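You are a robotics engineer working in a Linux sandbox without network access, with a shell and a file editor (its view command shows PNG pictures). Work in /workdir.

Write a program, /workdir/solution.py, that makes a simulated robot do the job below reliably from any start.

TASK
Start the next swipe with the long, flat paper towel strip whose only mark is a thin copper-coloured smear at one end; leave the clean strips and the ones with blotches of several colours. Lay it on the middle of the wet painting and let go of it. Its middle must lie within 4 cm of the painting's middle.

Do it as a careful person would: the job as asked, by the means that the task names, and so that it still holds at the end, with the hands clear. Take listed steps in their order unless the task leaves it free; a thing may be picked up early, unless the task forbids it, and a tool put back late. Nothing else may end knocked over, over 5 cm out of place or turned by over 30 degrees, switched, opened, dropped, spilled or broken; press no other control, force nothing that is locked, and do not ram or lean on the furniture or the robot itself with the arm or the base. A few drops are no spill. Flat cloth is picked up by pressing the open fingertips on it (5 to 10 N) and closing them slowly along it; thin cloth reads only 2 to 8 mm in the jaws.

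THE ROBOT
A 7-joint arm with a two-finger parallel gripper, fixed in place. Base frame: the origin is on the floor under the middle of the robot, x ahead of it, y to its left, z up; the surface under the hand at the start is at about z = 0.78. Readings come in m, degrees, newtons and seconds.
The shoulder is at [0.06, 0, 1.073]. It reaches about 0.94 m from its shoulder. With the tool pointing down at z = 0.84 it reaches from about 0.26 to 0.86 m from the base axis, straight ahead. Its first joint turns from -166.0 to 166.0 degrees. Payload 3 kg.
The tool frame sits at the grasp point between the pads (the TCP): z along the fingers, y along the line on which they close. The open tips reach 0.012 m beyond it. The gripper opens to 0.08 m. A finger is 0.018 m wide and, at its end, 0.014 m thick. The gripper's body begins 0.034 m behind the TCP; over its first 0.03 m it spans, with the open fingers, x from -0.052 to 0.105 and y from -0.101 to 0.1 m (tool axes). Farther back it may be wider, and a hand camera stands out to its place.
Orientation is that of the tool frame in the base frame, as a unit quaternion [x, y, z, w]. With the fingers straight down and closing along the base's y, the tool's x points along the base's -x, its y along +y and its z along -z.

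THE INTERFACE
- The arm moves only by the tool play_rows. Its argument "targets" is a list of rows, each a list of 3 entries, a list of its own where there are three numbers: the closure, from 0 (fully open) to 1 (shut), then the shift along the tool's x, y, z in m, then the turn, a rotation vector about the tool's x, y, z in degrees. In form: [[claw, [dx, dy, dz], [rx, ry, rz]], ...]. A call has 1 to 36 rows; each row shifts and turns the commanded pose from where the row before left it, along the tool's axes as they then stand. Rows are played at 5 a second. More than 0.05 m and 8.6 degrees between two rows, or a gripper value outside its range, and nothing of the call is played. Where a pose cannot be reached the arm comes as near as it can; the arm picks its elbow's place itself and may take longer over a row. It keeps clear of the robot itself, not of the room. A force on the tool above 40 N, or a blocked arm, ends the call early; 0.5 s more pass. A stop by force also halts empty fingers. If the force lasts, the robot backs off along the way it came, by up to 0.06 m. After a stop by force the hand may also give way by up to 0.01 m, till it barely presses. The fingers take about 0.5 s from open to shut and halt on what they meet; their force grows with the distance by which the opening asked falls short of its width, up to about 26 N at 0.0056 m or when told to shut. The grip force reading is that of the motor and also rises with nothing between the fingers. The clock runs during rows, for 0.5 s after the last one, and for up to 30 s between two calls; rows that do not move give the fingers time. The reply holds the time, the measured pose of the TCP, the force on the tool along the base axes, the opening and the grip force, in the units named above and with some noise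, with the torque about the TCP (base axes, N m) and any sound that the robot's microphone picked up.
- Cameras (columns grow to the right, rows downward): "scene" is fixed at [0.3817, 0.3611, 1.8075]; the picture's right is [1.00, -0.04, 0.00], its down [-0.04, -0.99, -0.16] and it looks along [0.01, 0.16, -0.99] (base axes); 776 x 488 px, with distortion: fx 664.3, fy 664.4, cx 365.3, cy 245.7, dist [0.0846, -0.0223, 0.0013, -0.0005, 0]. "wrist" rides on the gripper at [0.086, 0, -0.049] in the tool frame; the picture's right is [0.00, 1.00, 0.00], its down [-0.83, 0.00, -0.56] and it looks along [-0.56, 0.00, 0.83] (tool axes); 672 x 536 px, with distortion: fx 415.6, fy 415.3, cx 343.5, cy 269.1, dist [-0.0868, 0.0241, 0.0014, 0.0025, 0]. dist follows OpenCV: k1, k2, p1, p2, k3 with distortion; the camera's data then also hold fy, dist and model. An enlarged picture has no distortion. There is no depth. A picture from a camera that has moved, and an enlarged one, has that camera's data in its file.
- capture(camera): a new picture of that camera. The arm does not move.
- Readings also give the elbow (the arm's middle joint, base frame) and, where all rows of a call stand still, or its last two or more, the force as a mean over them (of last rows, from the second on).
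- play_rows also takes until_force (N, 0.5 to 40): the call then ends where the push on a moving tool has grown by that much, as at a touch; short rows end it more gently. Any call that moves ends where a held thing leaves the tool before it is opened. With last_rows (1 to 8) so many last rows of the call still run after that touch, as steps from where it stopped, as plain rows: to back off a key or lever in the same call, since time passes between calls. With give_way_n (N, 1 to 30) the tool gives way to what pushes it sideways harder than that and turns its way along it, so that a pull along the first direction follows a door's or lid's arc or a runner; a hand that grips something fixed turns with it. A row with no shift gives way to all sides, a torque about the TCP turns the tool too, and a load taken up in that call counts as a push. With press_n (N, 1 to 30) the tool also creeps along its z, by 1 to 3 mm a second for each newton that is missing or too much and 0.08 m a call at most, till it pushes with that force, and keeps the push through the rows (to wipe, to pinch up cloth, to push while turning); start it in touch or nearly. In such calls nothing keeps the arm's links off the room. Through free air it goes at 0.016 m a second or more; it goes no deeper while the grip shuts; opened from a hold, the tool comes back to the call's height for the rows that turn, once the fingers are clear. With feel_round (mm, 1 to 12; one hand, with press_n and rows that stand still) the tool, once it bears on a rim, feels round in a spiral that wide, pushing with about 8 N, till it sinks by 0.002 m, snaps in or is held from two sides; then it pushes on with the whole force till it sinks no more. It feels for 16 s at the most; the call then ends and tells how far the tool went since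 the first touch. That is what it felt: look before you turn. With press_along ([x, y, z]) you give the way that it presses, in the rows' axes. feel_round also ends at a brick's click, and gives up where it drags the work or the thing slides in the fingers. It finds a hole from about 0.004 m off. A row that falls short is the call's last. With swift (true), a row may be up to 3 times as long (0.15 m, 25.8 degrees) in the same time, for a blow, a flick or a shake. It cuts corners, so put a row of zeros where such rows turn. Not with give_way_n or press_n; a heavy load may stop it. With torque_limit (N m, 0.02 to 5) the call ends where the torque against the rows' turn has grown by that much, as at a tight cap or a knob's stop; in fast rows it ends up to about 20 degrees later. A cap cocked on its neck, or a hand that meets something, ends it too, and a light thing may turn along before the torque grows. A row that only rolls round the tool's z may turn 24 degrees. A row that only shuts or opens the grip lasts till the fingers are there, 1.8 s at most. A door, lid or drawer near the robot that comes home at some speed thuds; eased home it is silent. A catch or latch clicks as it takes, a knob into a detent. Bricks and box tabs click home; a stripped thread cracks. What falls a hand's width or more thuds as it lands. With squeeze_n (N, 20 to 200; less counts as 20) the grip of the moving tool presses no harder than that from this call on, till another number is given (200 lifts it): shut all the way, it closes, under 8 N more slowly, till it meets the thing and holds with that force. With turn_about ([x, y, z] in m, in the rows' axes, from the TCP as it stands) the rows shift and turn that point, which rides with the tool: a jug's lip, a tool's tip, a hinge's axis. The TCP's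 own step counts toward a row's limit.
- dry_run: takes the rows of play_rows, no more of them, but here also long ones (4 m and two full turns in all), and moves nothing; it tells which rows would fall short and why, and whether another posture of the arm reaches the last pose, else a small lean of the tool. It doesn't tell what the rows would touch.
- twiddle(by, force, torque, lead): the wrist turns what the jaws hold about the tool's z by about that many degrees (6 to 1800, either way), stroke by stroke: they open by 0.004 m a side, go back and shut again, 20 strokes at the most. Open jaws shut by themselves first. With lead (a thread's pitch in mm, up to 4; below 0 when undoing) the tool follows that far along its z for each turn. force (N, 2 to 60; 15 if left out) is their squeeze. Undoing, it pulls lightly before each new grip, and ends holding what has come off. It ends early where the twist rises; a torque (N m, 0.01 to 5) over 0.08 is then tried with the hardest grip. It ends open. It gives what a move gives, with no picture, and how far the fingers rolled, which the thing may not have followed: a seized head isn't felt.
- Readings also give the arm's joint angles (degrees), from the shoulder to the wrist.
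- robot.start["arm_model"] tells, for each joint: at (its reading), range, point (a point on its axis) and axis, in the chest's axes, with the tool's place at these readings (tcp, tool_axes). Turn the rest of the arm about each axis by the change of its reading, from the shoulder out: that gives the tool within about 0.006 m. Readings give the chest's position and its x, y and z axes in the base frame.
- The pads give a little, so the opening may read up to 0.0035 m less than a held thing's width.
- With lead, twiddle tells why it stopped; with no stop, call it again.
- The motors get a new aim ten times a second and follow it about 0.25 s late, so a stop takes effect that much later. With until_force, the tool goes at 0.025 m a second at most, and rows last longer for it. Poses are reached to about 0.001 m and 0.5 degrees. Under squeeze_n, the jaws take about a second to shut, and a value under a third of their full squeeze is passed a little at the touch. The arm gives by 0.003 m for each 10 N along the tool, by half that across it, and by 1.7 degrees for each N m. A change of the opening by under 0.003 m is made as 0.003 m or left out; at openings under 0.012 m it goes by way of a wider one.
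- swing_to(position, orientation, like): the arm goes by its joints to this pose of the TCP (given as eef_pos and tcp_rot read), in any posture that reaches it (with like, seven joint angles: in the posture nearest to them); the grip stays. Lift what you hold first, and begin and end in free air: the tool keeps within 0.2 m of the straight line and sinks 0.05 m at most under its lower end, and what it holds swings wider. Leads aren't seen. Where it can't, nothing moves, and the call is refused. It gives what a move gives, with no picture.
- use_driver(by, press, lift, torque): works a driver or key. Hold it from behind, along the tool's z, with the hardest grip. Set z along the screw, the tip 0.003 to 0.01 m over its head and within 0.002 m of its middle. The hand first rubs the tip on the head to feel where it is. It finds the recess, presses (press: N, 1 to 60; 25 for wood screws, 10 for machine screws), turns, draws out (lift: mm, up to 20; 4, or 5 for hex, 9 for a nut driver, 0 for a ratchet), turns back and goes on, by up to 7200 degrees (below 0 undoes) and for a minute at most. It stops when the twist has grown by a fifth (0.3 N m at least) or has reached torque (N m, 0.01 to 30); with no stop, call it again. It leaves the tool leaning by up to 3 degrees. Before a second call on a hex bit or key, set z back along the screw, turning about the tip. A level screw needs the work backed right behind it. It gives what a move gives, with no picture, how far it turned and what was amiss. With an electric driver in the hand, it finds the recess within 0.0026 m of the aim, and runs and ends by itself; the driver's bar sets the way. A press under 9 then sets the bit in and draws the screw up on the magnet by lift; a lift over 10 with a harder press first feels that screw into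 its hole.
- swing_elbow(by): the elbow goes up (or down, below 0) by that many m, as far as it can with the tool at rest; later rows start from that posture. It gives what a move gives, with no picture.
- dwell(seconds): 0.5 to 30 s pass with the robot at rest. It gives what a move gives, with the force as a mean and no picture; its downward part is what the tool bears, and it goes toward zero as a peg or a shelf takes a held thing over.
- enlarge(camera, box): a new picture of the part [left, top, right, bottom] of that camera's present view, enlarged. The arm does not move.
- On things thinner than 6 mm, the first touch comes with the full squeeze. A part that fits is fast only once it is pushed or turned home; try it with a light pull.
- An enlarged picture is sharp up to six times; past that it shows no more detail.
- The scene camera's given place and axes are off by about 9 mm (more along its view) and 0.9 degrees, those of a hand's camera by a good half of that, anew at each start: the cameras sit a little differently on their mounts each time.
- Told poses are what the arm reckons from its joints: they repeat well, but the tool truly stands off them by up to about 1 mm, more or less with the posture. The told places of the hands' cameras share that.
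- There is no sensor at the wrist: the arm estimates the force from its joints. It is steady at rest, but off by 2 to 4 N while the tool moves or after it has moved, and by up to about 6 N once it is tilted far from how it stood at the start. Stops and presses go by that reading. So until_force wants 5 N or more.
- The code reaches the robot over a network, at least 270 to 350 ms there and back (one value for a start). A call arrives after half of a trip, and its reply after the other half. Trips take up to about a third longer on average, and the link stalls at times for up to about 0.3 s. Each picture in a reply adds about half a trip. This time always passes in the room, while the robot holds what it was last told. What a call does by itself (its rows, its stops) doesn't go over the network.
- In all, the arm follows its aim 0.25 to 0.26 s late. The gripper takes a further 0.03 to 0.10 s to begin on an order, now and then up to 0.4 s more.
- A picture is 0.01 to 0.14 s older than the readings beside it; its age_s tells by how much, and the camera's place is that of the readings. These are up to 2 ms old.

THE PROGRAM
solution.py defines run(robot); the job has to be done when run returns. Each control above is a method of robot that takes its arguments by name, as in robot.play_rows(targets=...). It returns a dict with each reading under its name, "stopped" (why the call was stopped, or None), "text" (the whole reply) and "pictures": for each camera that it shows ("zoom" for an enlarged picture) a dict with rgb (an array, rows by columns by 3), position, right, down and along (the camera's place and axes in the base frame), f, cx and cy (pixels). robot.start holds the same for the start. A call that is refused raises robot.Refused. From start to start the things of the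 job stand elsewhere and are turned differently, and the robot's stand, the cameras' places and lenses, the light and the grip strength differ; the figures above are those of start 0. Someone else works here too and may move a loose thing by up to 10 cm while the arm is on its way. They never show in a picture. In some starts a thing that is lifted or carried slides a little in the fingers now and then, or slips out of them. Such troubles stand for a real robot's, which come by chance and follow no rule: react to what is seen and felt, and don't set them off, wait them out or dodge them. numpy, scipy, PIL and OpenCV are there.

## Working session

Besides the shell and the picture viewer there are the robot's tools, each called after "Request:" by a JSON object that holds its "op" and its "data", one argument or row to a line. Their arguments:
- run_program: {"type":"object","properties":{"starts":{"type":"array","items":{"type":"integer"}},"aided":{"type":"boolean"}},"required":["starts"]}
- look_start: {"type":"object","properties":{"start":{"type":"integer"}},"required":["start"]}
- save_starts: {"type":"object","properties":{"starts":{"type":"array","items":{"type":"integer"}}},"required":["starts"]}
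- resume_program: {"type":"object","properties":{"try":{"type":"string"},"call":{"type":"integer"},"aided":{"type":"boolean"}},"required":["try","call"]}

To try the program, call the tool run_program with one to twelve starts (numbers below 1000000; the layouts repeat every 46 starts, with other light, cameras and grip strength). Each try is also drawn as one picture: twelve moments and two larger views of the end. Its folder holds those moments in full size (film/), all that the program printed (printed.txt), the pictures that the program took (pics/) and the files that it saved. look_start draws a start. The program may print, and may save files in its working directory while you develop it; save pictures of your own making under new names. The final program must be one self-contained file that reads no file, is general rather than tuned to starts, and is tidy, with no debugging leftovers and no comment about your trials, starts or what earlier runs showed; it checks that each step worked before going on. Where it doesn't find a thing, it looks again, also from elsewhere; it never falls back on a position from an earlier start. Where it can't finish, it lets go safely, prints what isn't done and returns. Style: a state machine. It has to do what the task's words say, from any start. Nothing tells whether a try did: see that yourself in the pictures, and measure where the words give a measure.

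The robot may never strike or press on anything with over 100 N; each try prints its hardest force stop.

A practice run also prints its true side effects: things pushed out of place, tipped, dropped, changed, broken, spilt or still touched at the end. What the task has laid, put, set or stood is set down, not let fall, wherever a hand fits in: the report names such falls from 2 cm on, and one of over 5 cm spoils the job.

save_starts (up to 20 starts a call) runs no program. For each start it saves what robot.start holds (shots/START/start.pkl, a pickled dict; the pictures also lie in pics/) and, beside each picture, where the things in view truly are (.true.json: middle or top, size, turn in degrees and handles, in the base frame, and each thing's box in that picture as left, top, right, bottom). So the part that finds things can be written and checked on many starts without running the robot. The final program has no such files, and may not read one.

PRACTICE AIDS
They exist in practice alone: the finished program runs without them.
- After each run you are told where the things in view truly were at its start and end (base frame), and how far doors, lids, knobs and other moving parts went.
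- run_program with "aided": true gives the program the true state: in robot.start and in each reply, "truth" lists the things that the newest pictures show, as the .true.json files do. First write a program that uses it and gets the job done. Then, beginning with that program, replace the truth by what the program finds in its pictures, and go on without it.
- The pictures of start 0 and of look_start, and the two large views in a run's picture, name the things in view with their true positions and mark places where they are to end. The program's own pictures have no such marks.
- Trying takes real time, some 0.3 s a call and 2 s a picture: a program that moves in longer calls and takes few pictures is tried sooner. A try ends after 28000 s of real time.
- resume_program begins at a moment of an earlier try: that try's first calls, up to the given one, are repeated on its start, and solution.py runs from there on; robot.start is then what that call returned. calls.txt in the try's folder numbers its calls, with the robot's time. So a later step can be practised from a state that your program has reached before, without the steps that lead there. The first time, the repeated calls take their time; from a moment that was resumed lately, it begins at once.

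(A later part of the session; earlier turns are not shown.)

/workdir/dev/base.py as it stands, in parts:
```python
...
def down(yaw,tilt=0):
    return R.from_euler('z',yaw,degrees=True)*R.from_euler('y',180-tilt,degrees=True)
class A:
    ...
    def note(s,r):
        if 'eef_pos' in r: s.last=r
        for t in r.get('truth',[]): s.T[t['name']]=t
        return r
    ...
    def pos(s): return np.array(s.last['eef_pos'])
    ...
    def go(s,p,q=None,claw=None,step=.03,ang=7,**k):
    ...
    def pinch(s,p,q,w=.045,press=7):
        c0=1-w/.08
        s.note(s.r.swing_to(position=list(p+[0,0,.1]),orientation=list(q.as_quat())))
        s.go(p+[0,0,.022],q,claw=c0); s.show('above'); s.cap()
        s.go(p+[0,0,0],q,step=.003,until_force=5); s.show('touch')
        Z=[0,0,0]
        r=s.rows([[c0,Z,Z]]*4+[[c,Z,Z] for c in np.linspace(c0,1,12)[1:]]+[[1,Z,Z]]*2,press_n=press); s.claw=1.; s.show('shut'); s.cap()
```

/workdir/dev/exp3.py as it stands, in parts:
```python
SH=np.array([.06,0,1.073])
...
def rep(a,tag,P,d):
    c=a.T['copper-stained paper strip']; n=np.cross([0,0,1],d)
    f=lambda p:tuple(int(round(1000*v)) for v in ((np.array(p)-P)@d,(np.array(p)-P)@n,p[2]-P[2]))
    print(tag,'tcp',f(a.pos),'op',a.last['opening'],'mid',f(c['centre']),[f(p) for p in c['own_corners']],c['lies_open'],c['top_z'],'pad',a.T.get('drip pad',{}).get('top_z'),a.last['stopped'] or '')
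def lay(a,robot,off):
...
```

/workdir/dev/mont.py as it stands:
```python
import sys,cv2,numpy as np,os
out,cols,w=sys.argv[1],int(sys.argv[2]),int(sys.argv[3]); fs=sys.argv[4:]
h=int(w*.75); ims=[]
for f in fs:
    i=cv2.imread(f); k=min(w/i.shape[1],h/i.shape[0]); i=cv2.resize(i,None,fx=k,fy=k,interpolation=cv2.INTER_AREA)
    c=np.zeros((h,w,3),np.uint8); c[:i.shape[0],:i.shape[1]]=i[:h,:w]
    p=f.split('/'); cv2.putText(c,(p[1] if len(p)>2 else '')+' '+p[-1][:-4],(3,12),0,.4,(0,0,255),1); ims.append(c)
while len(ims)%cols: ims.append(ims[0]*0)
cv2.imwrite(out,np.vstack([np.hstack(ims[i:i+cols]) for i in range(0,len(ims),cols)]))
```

Request:
{"op": "run_program", "data": {
  "starts": [14,28,4],
  "aided": true
}}

```text
start 14: the program ran to its end; ended at 31 s after 19 calls; force stops 0; side effects: none; picture: runs/007_start14/film.png
truly, at the start (base frame, m): copper-stained paper strip middle [0.238, 0.542, 0.781], its own corners [[0.347, 0.584, 0.782], [0.307, 0.636, 0.782], [0.128, 0.5, 0.78], [0.169, 0.449, 0.787]], 100% lying open; wet painting middle [0.56, 0.748, 0.801], turned -135.0 degrees; paper towel strip middle [0.339, 0.339, 0.78], its own corners [[0.407, 0.245, 0.78], [0.445, 0.291, 0.78], [0.271, 0.434, 0.78], [0.233, 0.387, 0.78]], 100% lying open; used paper strip middle [0.251, 0.685, 0.783], its own corners [[0.271, 0.607, 0.782], [0.318, 0.64, 0.782], [0.229, 0.763, 0.782], [0.185, 0.732, 0.782]], 100% lying open; used paper strip middle [0.219, 0.755, 0.785], its own corners [[0.193, 0.682, 0.782], [0.259, 0.685, 0.782], [0.231, 0.758, 0.784], [0.173, 0.789, 0.787]], 84% lying open; torch igniter middle [-0.053, 0.76, 0.908], slid to -0.0 (shut 0.0, open 0.006); torch gas knob middle [-0.071, 0.778, 0.936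], turned to 0.0 degrees (shut 0.0, open 90.0); butane torch middle [-0.085, 0.792, 0.853], turned 135.0 degrees
truly, at the end (base frame, m): copper-stained paper strip middle [0.562, 0.75, 0.826], its own corners [[0.657, 0.814, 0.822], [0.604, 0.854, 0.821], [0.468, 0.697, 0.828], [0.512, 0.65, 0.829]], 91% lying open; wet painting middle [0.56, 0.748, 0.801], turned -135.0 degrees; drip pad middle [0.521, 0.661, 0.781], its own corners [[0.925, 0.653, 0.781], [0.513, 1.065, 0.781], [0.117, 0.669, 0.781], [0.529, 0.257, 0.781]], 100% lying open; used paper strip middle [0.251, 0.685, 0.783], its own corners [[0.271, 0.607, 0.782], [0.318, 0.64, 0.782], [0.229, 0.763, 0.782], [0.185, 0.732, 0.782]], 100% lying open; paint cup middle [0.346, 0.92, 0.801], turned 135.0 degrees; paint cup middle [0.781, 0.519, 0.803], turned 135.0 degrees; silicone spatula middle [0.774, 0.478, 0.836], turned -98.0 degrees; used paper strip middle [0.219, 0.755, 0.785], its own corners [[0.193, 0.682, 0.782], [0.259, 0.685, 0.782], [0.231, 0.758, 0.784], [0.173, 0.789, 0.787]], 84% lying open; silicone spatula middle [0.439, 0.982, 0.836], turned -40.0 degrees; silicone spatula middle [0.829, 0.529, 0.834], turned -101.0 degrees; lid middle [0.875, 0.641, 0.85], turned 105.0 degrees; paint cup middle [0.844, 0.57, 0.802], turned 135.0 degrees; paint cup middle [0.406, 1.011, 0.802], turned 135.0 degrees; small paint bottle middle [0.875, 0.641, 0.82], turned 105.0 degrees; paint cup middle [0.248, 0.916, 0.802], turned 135.0 degrees; lid middle [0.9, 0.666, 0.85], turned -155.0 degrees
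truly, parts that move: torch igniter slides from 0 (shut) to 6 (open) mm: -0 at the start, -0 to -0 on the way, -0 at the end; torch gas knob turns from 0 (shut) to 90 (open) degrees: 0 at the start, 0 to 0 on the way, 0 at the end
shut tcp (0, 0, 13) op 0.002 mid (29, 2, 5) [(135, -33, 2), (134, 33, 2), (-66, 46, 0), (-79, -15, 10)] 0.8 0.8 pad 0.781 
lift tcp (-1, -1, 37) op 0.002 mid (26, 0, 22) [(130, -36, 2), (129, 31, 2), (-70, 41, 15), (-80, -17, 36)] 0.77 0.821 pad 0.781 
lift tcp (0, 0, 129) op 0.002 mid (21, 0, 109) [(96, -42, 62), (88, 23, 54), (-69, 42, 108), (-78, -16, 128)] 0.59 0.913 pad 0.781 
tilt 24 -0.03059424063125238
over tcp (-29, 2, 92) op 0.002 mid (-6, -3, 79) [(60, -55, 59), (59, 8, 41), (-85, 43, 48), (-100, -18, 59)] 0.58 0.939 pad 0.781 
lay tcp (-30, 0, 60) op 0.002 mid (-7, -4, 48) [(59, -54, 26), (55, 9, 9), (-86, 41, 17), (-101, -20, 28)] 0.57 0.908 pad 0.781 
lay tcp (-31, 0, 40) op 0.002 mid (-6, -3, 29) [(67, -49, 8), (73, 16, 0), (-87, 44, 0), (-102, -19, 7)] 0.65 0.888 pad 0.781 
lay tcp (-31, 0, 24) op 0.002 mid (-4, -1, 17) [(81, -47, 2), (90, 18, 0), (-89, 46, 0), (-103, -16, 13)] 0.73 0.872 pad 0.781 
open tcp (-31, 0, 24) op 0.0561 mid (3, -1, 5) [(109, -44, 1), (113, 22, 0), (-94, 48, 7), (-108, -15, 8)] 0.91 0.839 pad 0.781 
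up tcp (-81, -1, 123) op 0.0561 mid (3, -1, 5) [(109, -44, 1), (113, 22, 0), (-94, 48, 7), (-108, -15, 8)] 0.91 0.839 pad 0.781

start 28: the program ran to its end; ended at 30 s after 19 calls; force stops 0; side effects: none; picture: runs/007_start28/film.png
truly, at the start (base frame, m): copper-stained paper strip middle [0.308, 0.471, 0.781], its own corners [[0.418, 0.513, 0.782], [0.378, 0.565, 0.782], [0.199, 0.429, 0.78], [0.239, 0.378, 0.787]], 100% lying open; wet painting middle [0.676, 0.652, 0.801], turned -150.0 degrees; used paper strip middle [0.321, 0.615, 0.783], its own corners [[0.341, 0.536, 0.782], [0.389, 0.569, 0.782], [0.3, 0.693, 0.782], [0.255, 0.661, 0.782]], 100% lying open; paper towel strip middle [0.41, 0.269, 0.78], its own corners [[0.478, 0.174, 0.78], [0.516, 0.221, 0.78], [0.342, 0.363, 0.78], [0.304, 0.317, 0.78]], 100% lying open; used paper strip middle [0.29, 0.685, 0.785], its own corners [[0.264, 0.611, 0.782], [0.33, 0.615, 0.782], [0.301, 0.687, 0.784], [0.243, 0.718, 0.787]], 84% lying open; drip pad middle [0.592, 0.59, 0.781], its own corners [[0.996, 0.583, 0.781], [0.584, 0.994, 0.781], [0.188, 0.598, 0.781], [0.6, 0.187, 0.781]], 100% lying open; butane torch middle [-0.014, 0.721, 0.853], turned 135.0 degrees; silicone spatula middle [0.278, 0.849, 0.834], turned 175.0 degrees; paint cup middle [0.319, 0.845, 0.802], turned 135.0 degrees
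truly, at the end (base frame, m): copper-stained paper strip middle [0.664, 0.636, 0.826], its own corners [[0.769, 0.674, 0.822], [0.728, 0.726, 0.821], [0.559, 0.598, 0.821], [0.6, 0.546, 0.822]], 92% lying open; wet painting middle [0.676, 0.652, 0.801], turned -150.0 degrees; drip pad middle [0.592, 0.59, 0.781], its own corners [[0.995, 0.582, 0.781], [0.583, 0.994, 0.781], [0.189, 0.597, 0.781], [0.599, 0.187, 0.781]], 100% lying open; silicone spatula middle [0.843, 0.411, 0.833], turned -101.0 degrees; paint cup middle [0.851, 0.449, 0.803], turned 135.0 degrees; silicone spatula middle [0.9, 0.463, 0.829], turned -112.0 degrees; lid middle [0.946, 0.57, 0.85], turned 105.0 degrees; paint cup middle [0.914, 0.5, 0.802], turned 135.0 degrees; used paper strip middle [0.322, 0.614, 0.783], its own corners [[0.342, 0.535, 0.782], [0.389, 0.568, 0.782], [0.301, 0.692, 0.782], [0.256, 0.66, 0.782]], 100% lying open; small paint bottle middle [0.946, 0.57, 0.82], turned 105.0 degrees; paint cup middle [0.416, 0.849, 0.801], turned 134.0 degrees; lid middle [0.971, 0.595, 0.85], turned -155.0 degrees; silicone spatula middle [0.51, 0.912, 0.836], turned -40.0 degrees; small paint bottle middle [0.971, 0.595, 0.82], turned -155.0 degrees; lid middle [0.984, 0.543, 0.85], turned 155.0 degrees; used paper strip middle [0.291, 0.684, 0.785], its own corners [[0.265, 0.61, 0.782], [0.33, 0.614, 0.782], [0.302, 0.686, 0.784], [0.244, 0.717, 0.787]], 83% lying open
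shut tcp (1, 0, 14) op 0.0018 mid (1, 2, 5) [(104, -37, 10), (105, 28, 5), (-100, 43, 3), (-106, -22, 6)] 0.82 0.8 pad 0.781 
lift tcp (-1, -1, 37) op 0.0018 mid (0, 1, 20) [(96, -37, 2), (95, 29, 2), (-95, 44, 1), (-100, -22, 0)] 0.77 0.82 pad 0.781 
lift tcp (0, 0, 130) op 0.0018 mid (1, 2, 113) [(94, -38, 91), (93, 28, 91), (-84, 45, 86), (-87, -20, 82)] 0.71 0.914 pad 0.781 
tilt 24 -0.02784252470124693
over tcp (-26, 1, 93) op 0.0018 mid (-20, 3, 76) [(67, -39, 93), (66, 24, 75), (-92, 45, 19), (-97, -21, 17)] 0.66 0.939 pad 0.781 
lay tcp (-28, 0, 60) op 0.0018 mid (-25, 1, 45) [(67, -39, 59), (65, 24, 43), (-113, 44, 0), (-119, -22, 1)] 0.76 0.906 pad 0.781 
lay tcp (-28, 0, 40) op 0.0018 mid (-26, 3, 29) [(67, -39, 38), (64, 25, 22), (-118, 48, 0), (-127, -18, 1)] 0.76 0.885 pad 0.781 
lay tcp (-28, 0, 25) op 0.0018 mid (-26, 3, 18) [(66, -39, 24), (64, 25, 8), (-120, 48, 0), (-130, -17, 1)] 0.77 0.871 pad 0.781 
open tcp (-28, 0, 24) op 0.0556 mid (-20, -2, 5) [(80, -52, 1), (90, 13, 0), (-120, 48, 0), (-129, -18, 1)] 0.92 0.84 pad 0.781 
up tcp (-78, 0, 124) op 0.0556 mid (-20, -2, 5) [(80, -52, 1), (90, 13, 0), (-120, 48, 0), (-129, -18, 1)] 0.92 0.84 pad 0.781

start 4: the program ran to its end; ended at 33 s after 19 calls; force stops 0; side effects: none; picture: runs/007_start4/film.png
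truly, at the start (base frame, m): copper-stained paper strip middle [0.273, 0.436, 0.781], its own corners [[0.382, 0.477, 0.782], [0.343, 0.53, 0.782], [0.164, 0.394, 0.78], [0.204, 0.342, 0.787]], 100% lying open; wet painting middle [0.677, 0.621, 0.801], turned 36.0 degrees; paper towel strip middle [0.375, 0.233, 0.78], its own corners [[0.443, 0.139, 0.78], [0.481, 0.185, 0.78], [0.307, 0.328, 0.78], [0.269, 0.281, 0.78]], 100% lying open; dial middle [0.651, -0.141, 0.828], turned to 0.0 degrees (shut 0.0, open 355.0); kitchen timer middle [0.651, -0.141, 0.797], turned 150.0 degrees; paper towel strip middle [0.689, 0.175, 0.785], its own corners [[0.803, 0.197, 0.791], [0.777, 0.251, 0.783], [0.575, 0.153, 0.78], [0.601, 0.099, 0.78]], 100% lying open; paper towel strip middle [0.683, 0.192, 0.781], its own corners [[0.756, 0.259, 0.781], [0.704, 0.289, 0.782], [0.61, 0.124, 0.78], [0.663, 0.094, 0.78]], 100% lying open; paper towel strip middle [0.691, 0.193, 0.783], its own corners [[0.798, 0.238, 0.78], [0.762, 0.285, 0.783], [0.583, 0.148, 0.78], [0.62, 0.101, 0.782]], 100% lying open; paper towel strip middle [0.685, 0.201, 0.78], its own corners [[0.745, 0.268, 0.78], [0.689, 0.291, 0.782], [0.625, 0.133, 0.78], [0.681, 0.111, 0.78]], 100% lying open; paper towel strip middle [0.687, 0.201, 0.782], its own corners [[0.776, 0.276, 0.781], [0.726, 0.31, 0.781], [0.599, 0.125, 0.78], [0.648, 0.091, 0.78]], 100% lying open; old paint brush middle [0.731, 0.15, 0.789], turned 42.0 degrees; ball stylus middle [0.727, 0.115, 0.786], turned 46.0 degrees; paper towel strip middle [0.7, 0.202, 0.782], its own corners [[0.802, 0.259, 0.78], [0.76, 0.302, 0.781], [0.598, 0.146, 0.781], [0.64, 0.103, 0.782]], 100% lying open; paper towel strip middle [0.708, 0.212,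 0.781], its own corners [[0.79, 0.295, 0.78], [0.738, 0.325, 0.782], [0.627, 0.129, 0.781], [0.679, 0.1, 0.781]], 100% lying open; ball stylus middle [0.763, 0.132, 0.785], turned 50.0 degrees; ball stylus middle [0.774, 0.132, 0.783], turned 49.0 degrees
truly, at the end (base frame, m): copper-stained paper strip middle [0.655, 0.605, 0.826], its own corners [[0.758, 0.651, 0.824], [0.717, 0.698, 0.824], [0.549, 0.566, 0.821], [0.588, 0.513, 0.821]], 89% lying open; wet painting middle [0.677, 0.621, 0.801], turned 36.0 degrees; drip pad middle [0.556, 0.555, 0.781], its own corners [[0.959, 0.547, 0.781], [0.547, 0.958, 0.781], [0.153, 0.561, 0.781], [0.563, 0.152, 0.781]], 100% lying open; paint cup middle [0.815, 0.413, 0.803], turned 135.0 degrees; silicone spatula middle [0.807, 0.375, 0.833], turned -100.0 degrees; lid middle [0.91, 0.535, 0.85], turned 105.0 degrees; silicone spatula middle [0.865, 0.427, 0.829], turned -105.0 degrees; paint cup middle [0.878, 0.464, 0.802], turned 135.0 degrees; small paint bottle middle [0.91, 0.535, 0.82], turned 105.0 degrees; lid middle [0.935, 0.56, 0.85], turned -155.0 degrees; small paint bottle middle [0.935, 0.56, 0.82], turned -155.0 degrees; lid middle [0.949, 0.508, 0.85], turned 155.0 degrees; small paint bottle middle [0.949, 0.508, 0.82], turned 155.0 degrees; paint cup middle [0.381, 0.813, 0.801], turned 134.0 degrees; lid middle [1.006, 0.581, 0.85], turned 150.0 degrees; lid middle [0.99, 0.474, 0.85], turned 125.0 degrees
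truly, parts that move: dial turns from 0 (shut) to 355 (open) degrees: 0 at the start, 0 to 0 on the way, 0 at the end; torch igniter slides from 0 (shut) to 6 (open) mm: -0 at the start, -0 to -0 on the way, -0 at the end
shut tcp (1, 1, 14) op 0.0019 mid (-24, 9, 4) [(78, -29, 2), (78, 27, 3), (-115, 68, 0), (-136, 5, 0)] 0.8 0.798 pad 0.781 
lift tcp (-1, 0, 36) op 0.0019 mid (-26, 6, 20) [(74, -33, 15), (78, 22, 27), (-120, 56, 0), (-132, -9, 1)] 0.77 0.82 pad 0.781 
lift tcp (0, 0, 130) op 0.0019 mid (-18, 1, 108) [(76, -33, 108), (80, 22, 121), (-83, 31, 47), (-85, -34, 59)] 0.57 0.913 pad 0.781 
tilt 24 -0.006272602829713758
over tcp (-6, 0, 91) op 0.0019 mid (-23, 3, 66) [(71, -33, 103), (69, 22, 116), (-96, 47, 0), (-104, -19, 0)] 0.62 0.946 pad 0.781 
lay tcp (-6, 0, 60) op 0.0019 mid (-28, 4, 41) [(71, -32, 72), (69, 24, 83), (-120, 53, 0), (-133, -12, 0)] 0.69 0.915 pad 0.781 
lay tcp (-6, 0, 40) op 0.0019 mid (-29, 4, 26) [(72, -33, 52), (70, 23, 63), (-125, 52, 0), (-137, -12, 0)] 0.72 0.895 pad 0.781 
lay tcp (-6, 0, 24) op 0.0019 mid (-29, 4, 16) [(72, -31, 37), (69, 24, 47), (-126, 52, 0), (-139, -12, 0)] 0.73 0.88 pad 0.781 
open tcp (-6, 0, 24) op 0.0559 mid (-27, 4, 5) [(78, -36, 3), (83, 26, 3), (-129, 52, 0), (-139, -13, 0)] 0.89 0.839 pad 0.781 
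up tcp (-57, 0, 124) op 0.0559 mid (-27, 4, 5) [(78, -36, 3), (83, 26, 3), (-129, 52, 0), (-139, -13, 0)] 0.89 0.839 pad 0.781
```

```bash
cd /workdir; python dev/mont.py pics/a.png 5 310 $(for s in 14 28 4; do ls runs/007_start$s/pics/*.png | tail -n +4 | sed -n '1p;3,6p'; done)
```

```text
(no output)
```

View /workdir/pics/a.png

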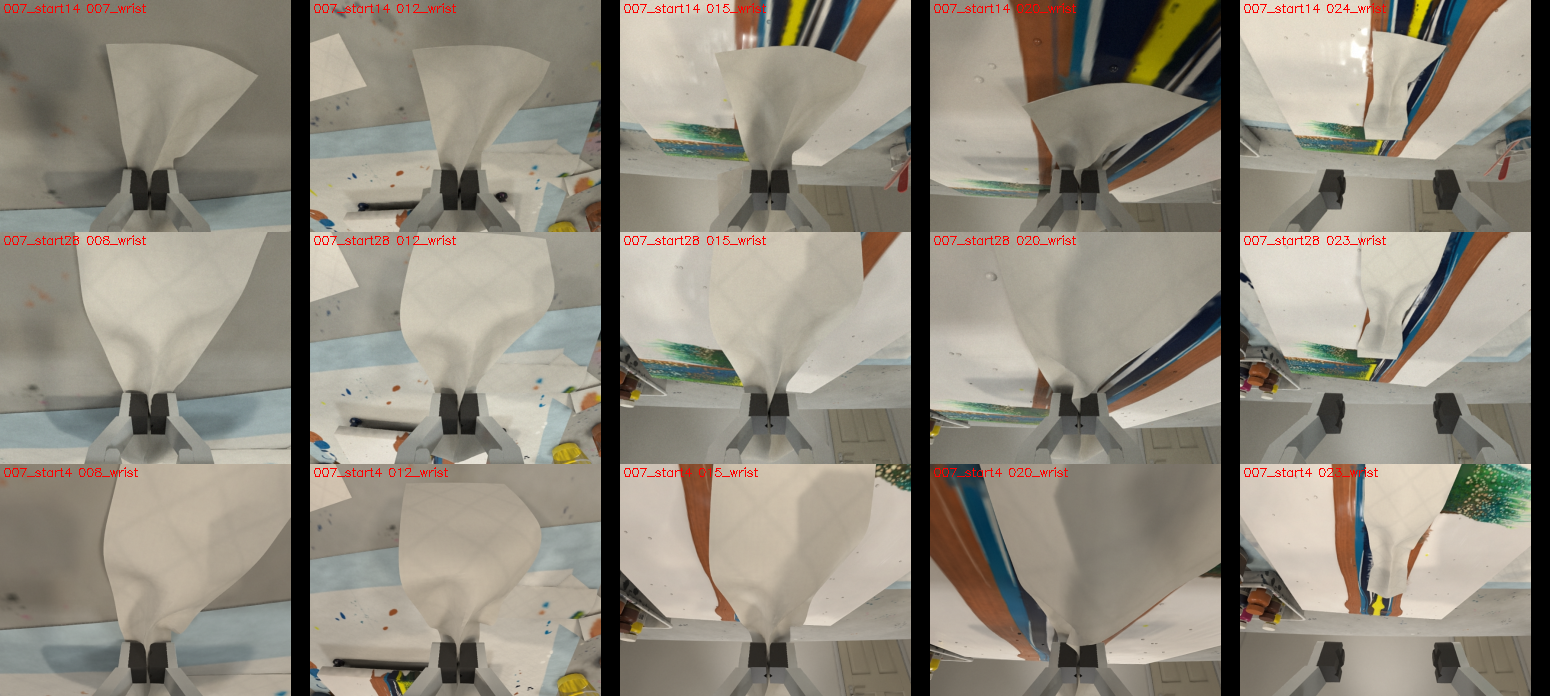

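```bash
cd /workdir; cat > dev/vis.py <<'E'
from collections import namedtuple

import cv2
import numpy as np
from scipy import ndimage
from scipy.optimize import least_squares
from scipy.spatial.transform import Rotation

TABLE_Z = 0.78
CANVAS_SIZE = (0.406, 0.305)
CANVAS_HEIGHT = 0.04
STRIP_SIZE = (0.225, 0.065)
UP = np.array([0.0, 0.0, 1.0])

Box = namedtuple("Box", "centre yaw score")


def heading(yaw):
    return np.array([np.cos(np.radians(yaw)), np.sin(np.radians(yaw))])


def bearing(vector):
    return np.degrees(np.arctan2(vector[1], vector[0]))


def wrap(angle, period=360.0):
    return (angle + period / 2) % period - period / 2


def at_height(xy, z):
    xy = np.asarray(xy, float)
    return np.concatenate([xy, np.broadcast_to(z, xy.shape[:-1])[..., None]], -1)


class Picture:
    """A picture with its camera; `fix` is a shift and a turn of the camera in its own axes."""

    def __init__(self, data, fix=np.zeros(6)):
        self.data = data
        self.rgb = data["rgb"]
        axes = np.column_stack([data["right"], data["down"], data["along"]])
        self.position = np.asarray(data["position"]) + axes @ fix[:3]
        self.axes = axes @ Rotation.from_rotvec(fix[3:]).as_matrix()
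        self.focal = np.array([data["f"], data.get("fy", data["f"])])
        self.middle = np.array([data["cx"], data["cy"]])
        self.dist = np.asarray(data.get("dist", np.zeros(5)), float)
        self.size = np.array(self.rgb.shape[1::-1])

    def project(self, points):
        local = (points - self.position) @ self.axes
        depth = np.maximum(local[..., 2], 1e-3)
        x, y = local[..., 0] / depth, local[..., 1] / depth
        k1, k2, p1, p2, k3 = self.dist
        r2 = x * x + y * y
        radial = 1 + r2 * (k1 + r2 * (k2 + r2 * k3))
        bent = np.stack([x * radial + 2 * p1 * x * y + p2 * (r2 + 2 * x * x),
                         y * radial + p1 * (r2 + 2 * y * y) + 2 * p2 * x * y], -1)
        corner = np.sum((0.62 * self.size / self.focal) ** 2)
        return np.where((r2 < corner)[..., None], bent * self.focal + self.middle, -1e3)

    def on_plane(self, pixels, z):
        bent = ((np.asarray(pixels, float) - self.middle) / self.focal).reshape(-1, 1, 2)
        rays = at_height(cv2.undistortPoints(bent, np.eye(3), self.dist)[:, 0], 1.0) @ self.axes.T
        return self.position[:2] + rays[:, :2] * ((z - self.position[2]) / rays[:, 2])[:, None]


class TopView:
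    """A picture redrawn to scale on a level plane; its columns run along `yaw`."""

    def __init__(self, picture, z, centre, yaw, size, step):
        self.centre, self.yaw, self.step = np.asarray(centre, float), yaw, step
        self.half = np.ceil(np.asarray(size) / 2 / step)
        cols, rows = np.meshgrid(*(np.arange(2 * h + 1) for h in self.half))
        self.along, self.across = (cols - self.half[0]) * step, (self.half[1] - rows) * step
        self.pixels = picture.project(at_height(self.place(np.stack([cols, rows], -1)), z))
        self.seen = np.all((self.pixels > 1) & (self.pixels < picture.size - 2), -1)
        spread = step * picture.focal[0] / np.linalg.norm(at_height(centre, z) - picture.position)
        smooth = cv2.GaussianBlur(picture.rgb.astype(np.float32), (0, 0), max(0.4 * spread, 0.3))
        self.rgb = cv2.remap(smooth, self.pixels.astype(np.float32), None, cv2.INTER_LINEAR,
                             borderMode=cv2.BORDER_REPLICATE)
        self.log = np.log(self.rgb + 8)

    def place(self, cells):
        offset = (np.asarray(cells, float) - self.half) * self.step
        return self.centre + offset[..., :1] * heading(self.yaw) + offset[..., 1:] * heading(self.yaw - 90)


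def shifted(image, cols, rows):
    """Each cell gets the value that lies so many columns and rows farther on."""
    move = np.float32([[1, 0, -cols], [0, 1, -rows]])
    return cv2.warpAffine(image, move, image.shape[1::-1])


def box_mean(image, cols, rows):
    odd = [2 * int(n / 2) + 1 for n in (cols, rows)]
    return cv2.blur(image.astype(np.float32), odd, borderType=cv2.BORDER_CONSTANT)


def outline_score(edge, length, width):
    """The mean of edge(outward direction) along the outline of a box about each cell."""
    total = 0.0
    for side in (-1, 1):
        total += length * shifted(box_mean(edge(0, side), length, 1), 0, side * width / 2)
        total += width * shifted(box_mean(edge(side, 0), 1, width), side * length / 2, 0)
    return total / (2 * (length + width))


def best_boxes(view, layers, turns, scorer, count=1, apart=0.05):
    """Turns the layers of a top view step by step and gives the best-scoring places."""
    shape = view.seen.shape[::-1]
    best, best_turn = np.full(view.seen.shape, -9.0, np.float32), np.zeros(view.seen.shape)
    for turn in turns:
        matrix = cv2.getRotationMatrix2D(tuple(view.half), -turn, 1.0)
        score = scorer(*(cv2.warpAffine(layer.astype(np.float32), matrix, shape) for layer in layers))
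        score = cv2.warpAffine(score.astype(np.float32), matrix, shape, borderValue=-9.0,
                               flags=cv2.INTER_LINEAR | cv2.WARP_INVERSE_MAP)
        best_turn[score > best] = turn
        best = np.maximum(best, score)
    boxes = []
    for _ in range(count):
        row, col = np.unravel_index(best.argmax(), best.shape)
        boxes.append(Box(view.place([col, row]), view.yaw + best_turn[row, col], float(best[row, col])))
        cv2.circle(best, (int(col), int(row)), int(apart / view.step), -9.0, -1)
    return boxes


def white_of(view):
    """The logarithm of the colour that white paper has in this view."""
    cells = view.log[view.seen & (np.ptp(view.log, axis=2) < 0.45)]
    low, high = np.percentile(cells[:, 0], [88, 98])
    return np.median(cells[(cells[:, 0] >= low) & (cells[:, 0] <= high)], axis=0)


def paint_patches(picture, z):
    """The middles of the largest patches of strong, mixed colours."""
    centre = picture.on_plane(picture.size / 2, z)[0]
    view = TopView(picture, z, centre, 0.0, (1.8, 1.8), 0.004)
    tint = view.log - white_of(view)
    vivid = view.seen & (np.ptp(tint, axis=2) > 0.45) & (tint.max(2) > -1.2)
    labels, count = ndimage.label(ndimage.binary_closing(vivid, iterations=3))
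    index = np.arange(1, count + 1)
    shares = [ndimage.sum(vivid & (tint.argmax(2) == c), labels, index) for c in range(3)]
    amount = np.cbrt(np.prod(shares, axis=0)) * view.step ** 2
    return [view.place(ndimage.center_of_mass(labels == index[i])[::-1])
            for i in np.argsort(-amount)[:2] if amount[i] > 0.001]


def fit_canvas(picture, z, centre, yaw, span, turns, step):
    view = TopView(picture, z, centre, yaw, (span, span), step)
    length, width = np.array(CANVAS_SIZE) / step
    tint = view.log - white_of(view)
    vivid = view.seen & (np.ptp(tint, axis=2) > 0.45)

    def scorer(log, seen, paint):
        def edge(dx, dy):
            jump = np.abs(shifted(log, dx, dy) - shifted(log, -dx, -dy)).max(2)
            ripple = np.abs(shifted(log, dy, dx) - shifted(log, -dy, -dx)).max(2)
            inside = cv2.erode(seen, np.ones((3, 3))) > 0.99
            return np.where(inside, np.tanh(np.maximum(jump - ripple, 0) / 0.08), 0.25)
        painted = np.minimum(box_mean(paint, length, width), 0.15) / 0.15
        return outline_score(edge, length, width) * painted

    return best_boxes(view, [view.log, view.seen, vivid], turns, scorer)[0]


def find_painting(picture, z):
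    for centre in paint_patches(picture, z):
        box = fit_canvas(picture, z, centre, 0.0, 0.8, np.arange(-90, 90, 1.5), 0.003)
        if box.score > 0.4:
            return fit_canvas(picture, z, box.centre, box.yaw, 0.48, np.arange(-1.5, 1.6, 0.5), 0.002)
    return None


def fit_strips(view, turns, count):
    """Strip-sized boxes that are plain white inside and brighter than what lies around them."""
    length, width = np.array(STRIP_SIZE) / view.step
    gap = max(0.003 / view.step, 1.5)
    tint = view.log - white_of(view)
    red = cv2.GaussianBlur(view.log[..., 0], (0, 0), 0.7)
    rough = cv2.morphologyEx(red, cv2.MORPH_GRADIENT, np.ones((3, 3))) > 0.08
    unlike = view.seen & (rough | (tint[..., 0] < -0.45) | (np.ptp(tint, axis=2) > 0.14))

    def scorer(red, seen, unlike):
        def edge(dx, dy):
            jump = shifted(red, -gap * dx, -gap * dy) - shifted(red, gap * dx, gap * dy)
            inside = shifted(seen, -gap * dx, -gap * dy) * shifted(seen, gap * dx, gap * dy) > 0.99
            return np.clip(jump / 0.12, -0.3, 1.0) * inside * (2.0 if dx else 1.0)
        flaws = box_mean(unlike, length - 4 * gap, width - 4 * gap)
        return outline_score(edge, length, width) - 3.0 * flaws

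    return best_boxes(view, [red, view.seen, unlike], turns, scorer, count)
E
cat > dev/t1.py <<'E'
import sys,pickle,json,time
sys.path.insert(0,'dev')
from vis import *
for s in range(34):
    d=pickle.load(open(f'shots/{s}/start.pkl','rb'))
    t=json.load(open(f'shots/{s}/pics/000_scene.true.json'))['things']
    c=[x for x in t if x['name'].startswith('copper')][0]; p=[x for x in t if x['name'].startswith('wet')][0]
    pic=Picture(d['pictures']['scene']); t0=time.time()
    b=find_painting(pic,.82); t1=time.time()
    if b is None: print(s,'none'); continue
    e=b.centre-p['centre'][:2]
    v=TopView(pic,.78,b.centre*.6,0,(1.2,1.2),.0025)
    bs=fit_strips(v,np.arange(-90,90,3),6)
    print(s,np.round(e*1000),round(wrap(b.yaw-p['yaw'],180),1),round(b.score,2),'|',[(round(x.score,2),int(1000*np.linalg.norm(x.centre-e-c['centre'][:2]))) for x in bs],'%.1f %.1f'%(t1-t0,time.time()-t1))
E
python dev/t1.py
```

```text
0 [-1.  9.] 0.0 0.78 | [(1.07, 229), (0.82, 5), (0.79, 493), (0.61, 368), (0.61, 543), (0.6, 438)] 4.8 1.2
1 [-14.   0.] 0.5 0.67 | [(1.05, 227), (0.82, 3), (0.8, 492), (0.61, 57), (0.6, 330), (0.6, 512)] 4.7 1.2
2 [-7. -2.] 0.0 0.88 | [(1.06, 227), (0.82, 0), (0.79, 497), (0.61, 466), (0.6, 435), (0.57, 379)] 4.7 1.2
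3 [-10.  12.] -0.5 0.84 | [(0.78, 493), (0.61, 333), (0.61, 525), (0.6, 498), (0.6, 436), (0.55, 496)] 4.9 1.2
4 [-17.  12.] 0.0 0.6 | [(0.95, 226), (0.78, 5), (0.72, 486), (0.61, 403), (0.6, 568), (0.58, 478)] 5.0 1.2
5 [-22. -25.] 0.5 0.77 | [(1.1, 229), (0.83, 5), (0.81, 493), (0.61, 335), (0.61, 430), (0.6, 517)] 5.1 1.3
6 [ -6. -13.] 0.0 0.89 | [(0.82, 5), (0.81, 499), (0.61, 410), (0.6, 555), (0.6, 393), (0.5, 392)] 4.9 1.2
7 [-12.  -1.] -0.5 0.68 | [(1.11, 227), (0.84, 3), (0.62, 525), (0.61, 469), (0.61, 562), (0.59, 636)] 4.8 1.2
8 [-14.  17.] 0.0 0.82 | [(1.02, 227), (0.81, 4), (0.77, 492), (0.62, 437), (0.61, 409), (0.58, 348)] 4.8 1.2
9 [-10.   4.] -0.5 0.62 | [(0.9, 223), (0.72, 6), (0.7, 484), (0.62, 376), (0.62, 371), (0.61, 419)] 4.7 1.1
10 [ -7. -12.] 0.0 0.86 | [(1.12, 232), (0.85, 6), (0.82, 497), (0.62, 307), (0.62, 435), (0.6, 427)] 4.9 1.1
11 [-4. 16.] -1.0 0.78 | [(1.04, 220), (0.8, 4), (0.74, 485), (0.62, 418), (0.61, 556), (0.59, 378)] 4.8 1.2
12 [-4.  7.] 0.5 0.89 | [(1.07, 238), (0.84, 7), (0.62, 429), (0.61, 531), (0.61, 404), (0.58, 333)] 4.8 1.1
13 [-33. -76.] -0.5 0.62 | [(1.13, 147), (0.83, 88), (0.8, 418), (0.62, 342), (0.62, 390), (0.57, 345)] 4.9 1.2
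14 [4. 4.] 0.0 0.78 | [(0.99, 221), (0.82, 3), (0.76, 487), (0.62, 358), (0.61, 464), (0.52, 275)] 4.9 1.2
15 [10.  0.] 0.5 0.91 | [(0.82, 5), (0.8, 497), (0.61, 460), (0.61, 401), (0.59, 396), (0.57, 263)] 4.8 1.0
16 [  3. -29.] -0.5 0.8 | [(1.07, 226), (0.83, 8), (0.8, 494), (0.61, 415), (0.61, 352), (0.6, 532)] 4.5 1.0
17 [ 79. -23.] -1.5 0.59 | [(0.82, 99), (0.78, 401), (0.61, 408), (0.6, 377), (0.59, 126), (0.59, 306)] 4.6 1.1
18 [  8. -12.] 0.0 0.68 | [(0.84, 12), (0.61, 464), (0.61, 427), (0.6, 402), (0.54, 211), (0.51, 413)] 4.6 1.0
19 [-8. 14.] -0.5 0.76 | [(0.96, 224), (0.77, 3), (0.73, 486), (0.62, 480), (0.61, 426), (0.61, 528)] 4.6 1.1
20 [24.  4.] 0.0 0.56 | [(1.04, 223), (0.83, 10), (0.82, 492), (0.61, 324), (0.6, 360), (0.52, 542)] 4.8 1.1
21 [-10. -10.] 0.5 0.8 | [(1.04, 223), (0.82, 8), (0.78, 494), (0.61, 420), (0.58, 601), (0.54, 89)] 4.6 1.1
22 [5. 6.] 1.0 0.79 | [(1.05, 230), (0.82, 4), (0.81, 497), (0.6, 515), (0.6, 331), (0.58, 412)] 4.7 1.3
23 [18. 11.] 0.5 0.89 | [(0.95, 225), (0.8, 1), (0.74, 488), (0.64, 523), (0.62, 404), (0.61, 452)] 4.8 1.2
24 [-2. -5.] 0.5 0.73 | [(0.83, 7), (0.63, 497), (0.62, 458), (0.61, 363), (0.61, 546), (0.6, 519)] 4.7 1.1
25 [-10.  15.] 0.0 0.89 | [(1.05, 222), (0.81, 4), (0.62, 489), (0.62, 592), (0.61, 426), (0.58, 536)] 4.6 1.1
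26 [ 26. -16.] 0.0 0.9 | [(1.0, 229), (0.79, 2), (0.62, 431), (0.61, 396), (0.61, 567), (0.6, 475)] 4.7 1.2
27 [-33.   8.] -0.5 0.74 | [(0.99, 221), (0.8, 3), (0.7, 482), (0.62, 545), (0.61, 458), (0.6, 502)] 4.6 1.1
28 [ 9. 11.] 0.5 0.83 | [(1.05, 229), (0.79, 2), (0.71, 493), (0.62, 383), (0.61, 525), (0.6, 348)] 4.6 1.0
29 [-7. 22.] -0.5 0.78 | [(0.84, 1), (0.79, 491), (0.63, 487), (0.63, 476), (0.6, 442), (0.59, 414)] 4.5 1.1
30 [-41.  12.] 0.0 0.66 | [(1.12, 234), (0.81, 15), (0.81, 499), (0.63, 475), (0.62, 540), (0.61, 463)] 4.6 1.2
31 [  8. -20.] -1.0 0.91 | [(1.08, 224), (0.84, 8), (0.81, 488), (0.62, 462), (0.62, 517), (0.6, 370)] 4.7 1.1
32 [-3.  2.] 1.5 0.76 | [(1.11, 235), (0.85, 8), (0.8, 499), (0.61, 409), (0.6, 599), (0.58, 507)] 4.9 1.1
33 [-1. -4.] -0.5 0.94 | [(1.01, 222), (0.79, 486), (0.78, 5), (0.63, 469), (0.62, 525), (0.61, 381)] 4.6 1.1
```

```bash
cd /workdir; cat > dev/t2.py <<'E'
import sys,pickle,json,time
sys.path.insert(0,'dev')
from vis import *
ims=[]
for s in map(int,sys.argv[1:]):
    d=pickle.load(open(f'shots/{s}/start.pkl','rb'))
    pic=Picture(d['pictures']['scene'])
    b=find_painting(pic,.82)
    v=TopView(pic,.82,b.centre,b.yaw,(.75,.6),.0015)
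    im=v.rgb.astype(np.uint8).copy()
    for sx in(-1,1):
        for sy in(-1,1):
            cv2.circle(im,tuple(int(x) for x in v.half+np.array(CANVAS_SIZE)/2/v.step*[sx,sy]),4,(255,0,0),1)
    ims.append(im)
cv2.imwrite('pics/a.png',np.vstack([np.hstack(ims[i:i+3]) for i in range(0,len(ims),3)])[:,:,::-1])
E
python dev/t2.py 13 17 20 4 9 30
```

```text
(no output)
```

View /workdir/pics/a.png

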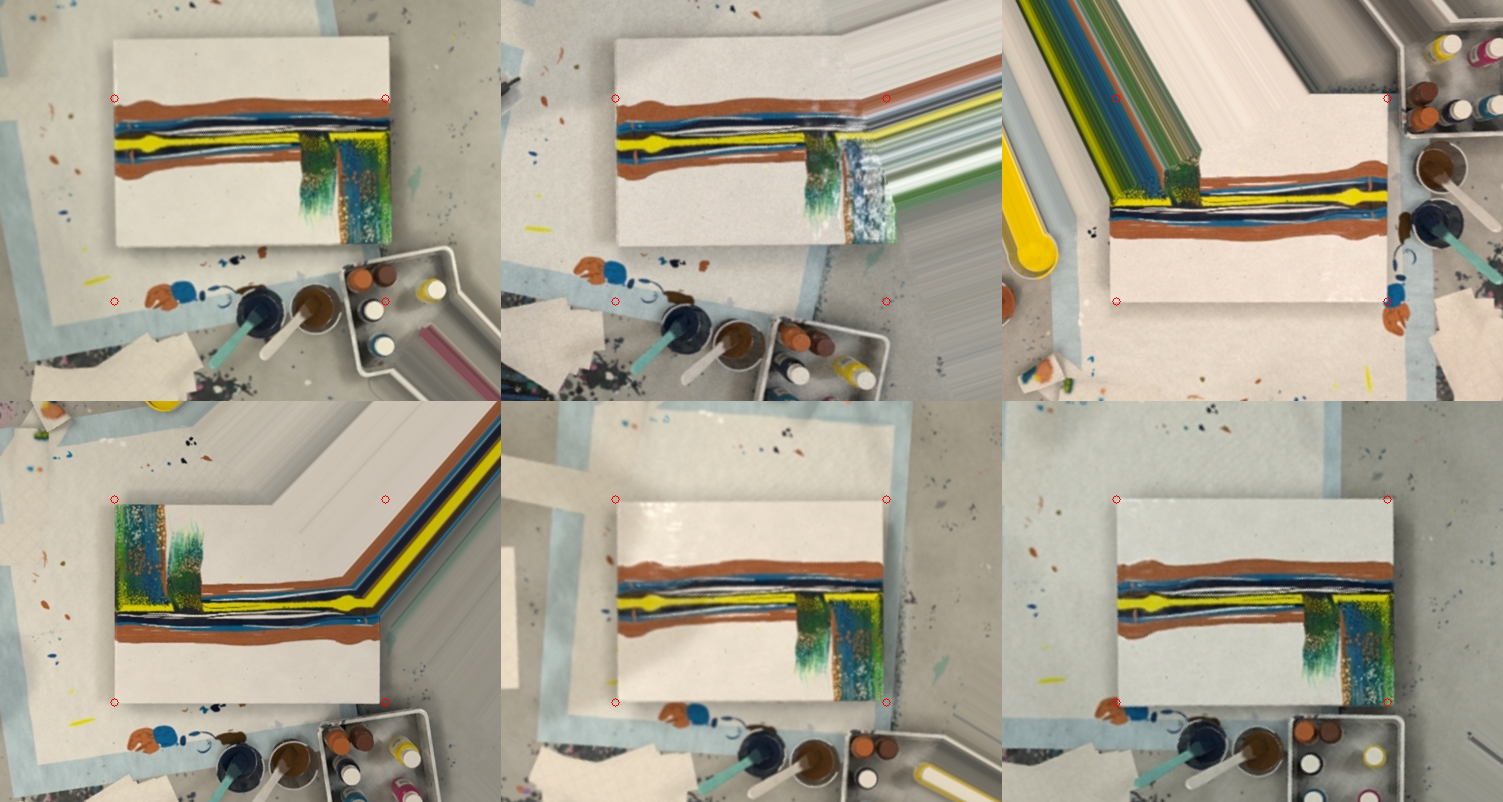

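```bash
cd /workdir; sed -n '1,/^def run/p' dev/exp3.py | head -n -1 > dev/exp4.py; cat >> dev/exp4.py <<'E'
def zoom(a,pic,c,z,half):
    px=pic.project(at_height(np.array(c[:2])+np.array([heading(t) for t in range(0,360,30)])*half,z))
    lo=np.clip(px.min(0),0,pic.size); hi=np.clip(px.max(0),0,pic.size)
    return a.note(a.r.enlarge(camera='scene',box=[int(v) for v in (*lo,*hi)]))['pictures']['zoom']
def run(robot):
    a=A(robot); D={}
    def cap(k,c): D[k]=a.cap(c)['pictures'][c]; D[k+'_T']={n:a.T[n] for n in ('copper-stained paper strip','wet painting')}
    mode={.217:'pad',.336:'table',.039:'edge',.437:'lay'}[round(a.pos[0],3)]
    pic=Picture(robot.start['pictures']['scene'])
    P=np.array(a.T['wet painting']['centre']); az=bearing(P-SH); Rr=np.linalg.norm((P-SH)[:2])
    def park(): a.go(at_height(SH[:2]+.32*heading(az-35),1.08),down(az-35),step=.045,ang=8)
    park(); cap('scene','scene')
    cc=np.array(a.T['copper-stained paper strip']['centre'])
    D['zp']=zoom(a,pic,P,.82,.27); D['zs']=zoom(a,pic,cc,.78,.14); D['zw']=zoom(a,pic,.7*cc+.3*P,.78,.28)
    a.go(at_height(SH[:2]+(Rr-.2)*heading(az),1.08),down(az+15),step=.045,ang=8); cap('w1','wrist')
    c=a.T['copper-stained paper strip']; oc=np.array(c['own_corners']); cc=np.array(c['centre'])
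    ax=oc[1]-oc[2]; ax[2]=0; yaw=bearing(ax); ax/=np.linalg.norm(ax); q=down(yaw)
    a.go(cc-.05*ax+.22*UP,q,step=.045,ang=8); cap('w2','wrist')
    a.go(cc-.05*ax+.10*UP,q); cap('w3','wrist')
    c=a.T['copper-stained paper strip']; cc=np.array(c['centre'])
    off=.025; w=.03
    p=cc-off*ax; p[2]=.78
    a.go(p+.035*UP,q,claw=1-w/.08); cap('w4','wrist')
    a.go(p+.02*UP,q); a.go(p,q,step=.003,until_force=5); Z=[0,0,0]; c0=a.claw
    a.rows([[c0,Z,Z]]*4+[[c,Z,Z] for c in np.linspace(c0,1,10)[1:]]+[[1,Z,Z]]*2,press_n=7); a.claw=1.; rep(a,'shut',p,ax)
    a.go(p+.13*UP,q,step=.02); cap('w5','wrist'); rep(a,'lift',p,ax)
    d=heading(az)
    if mode=='lay':
        a.go(at_height(P[:2]-.15*d,.93),down(az,10),step=.025); cap('scarry','scene'); cap('wcarry','wrist')
        lay(a,robot,off)
    else:
        if mode=='pad': a.go(at_height(P[:2]-.295*d,.89),down(az+70))
        if mode=='table': a.go(at_height(cc[:2]-.07*ax[:2]+.08*heading(yaw+90),.88),down(yaw+80))
        if mode=='edge': a.go(at_height(P[:2]-.2*d,.92),down(az))
        a.rows([[.5,Z,Z]]*2); a.claw=1.; a.rows([[1,Z,Z]]*2); cap('wdrop','wrist'); rep(a,'drop',p,ax)
    a.claw=0.; a.go(a.pos+.1*UP); park(); cap('scene2','scene')
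    D['zw2']=zoom(a,pic,.7*cc+.3*P,.78,.28); D['zp2']=zoom(a,pic,P,.82,.27)
    c2=np.array(a.T['copper-stained paper strip']['centre']); D['zs2']=zoom(a,pic,c2,c2[2],.14)
    pickle.dump(D,open('data.pkl','wb'))
E
cat dev/vis.py dev/base.py dev/exp4.py > solution.py
```

```text
(no output)
```

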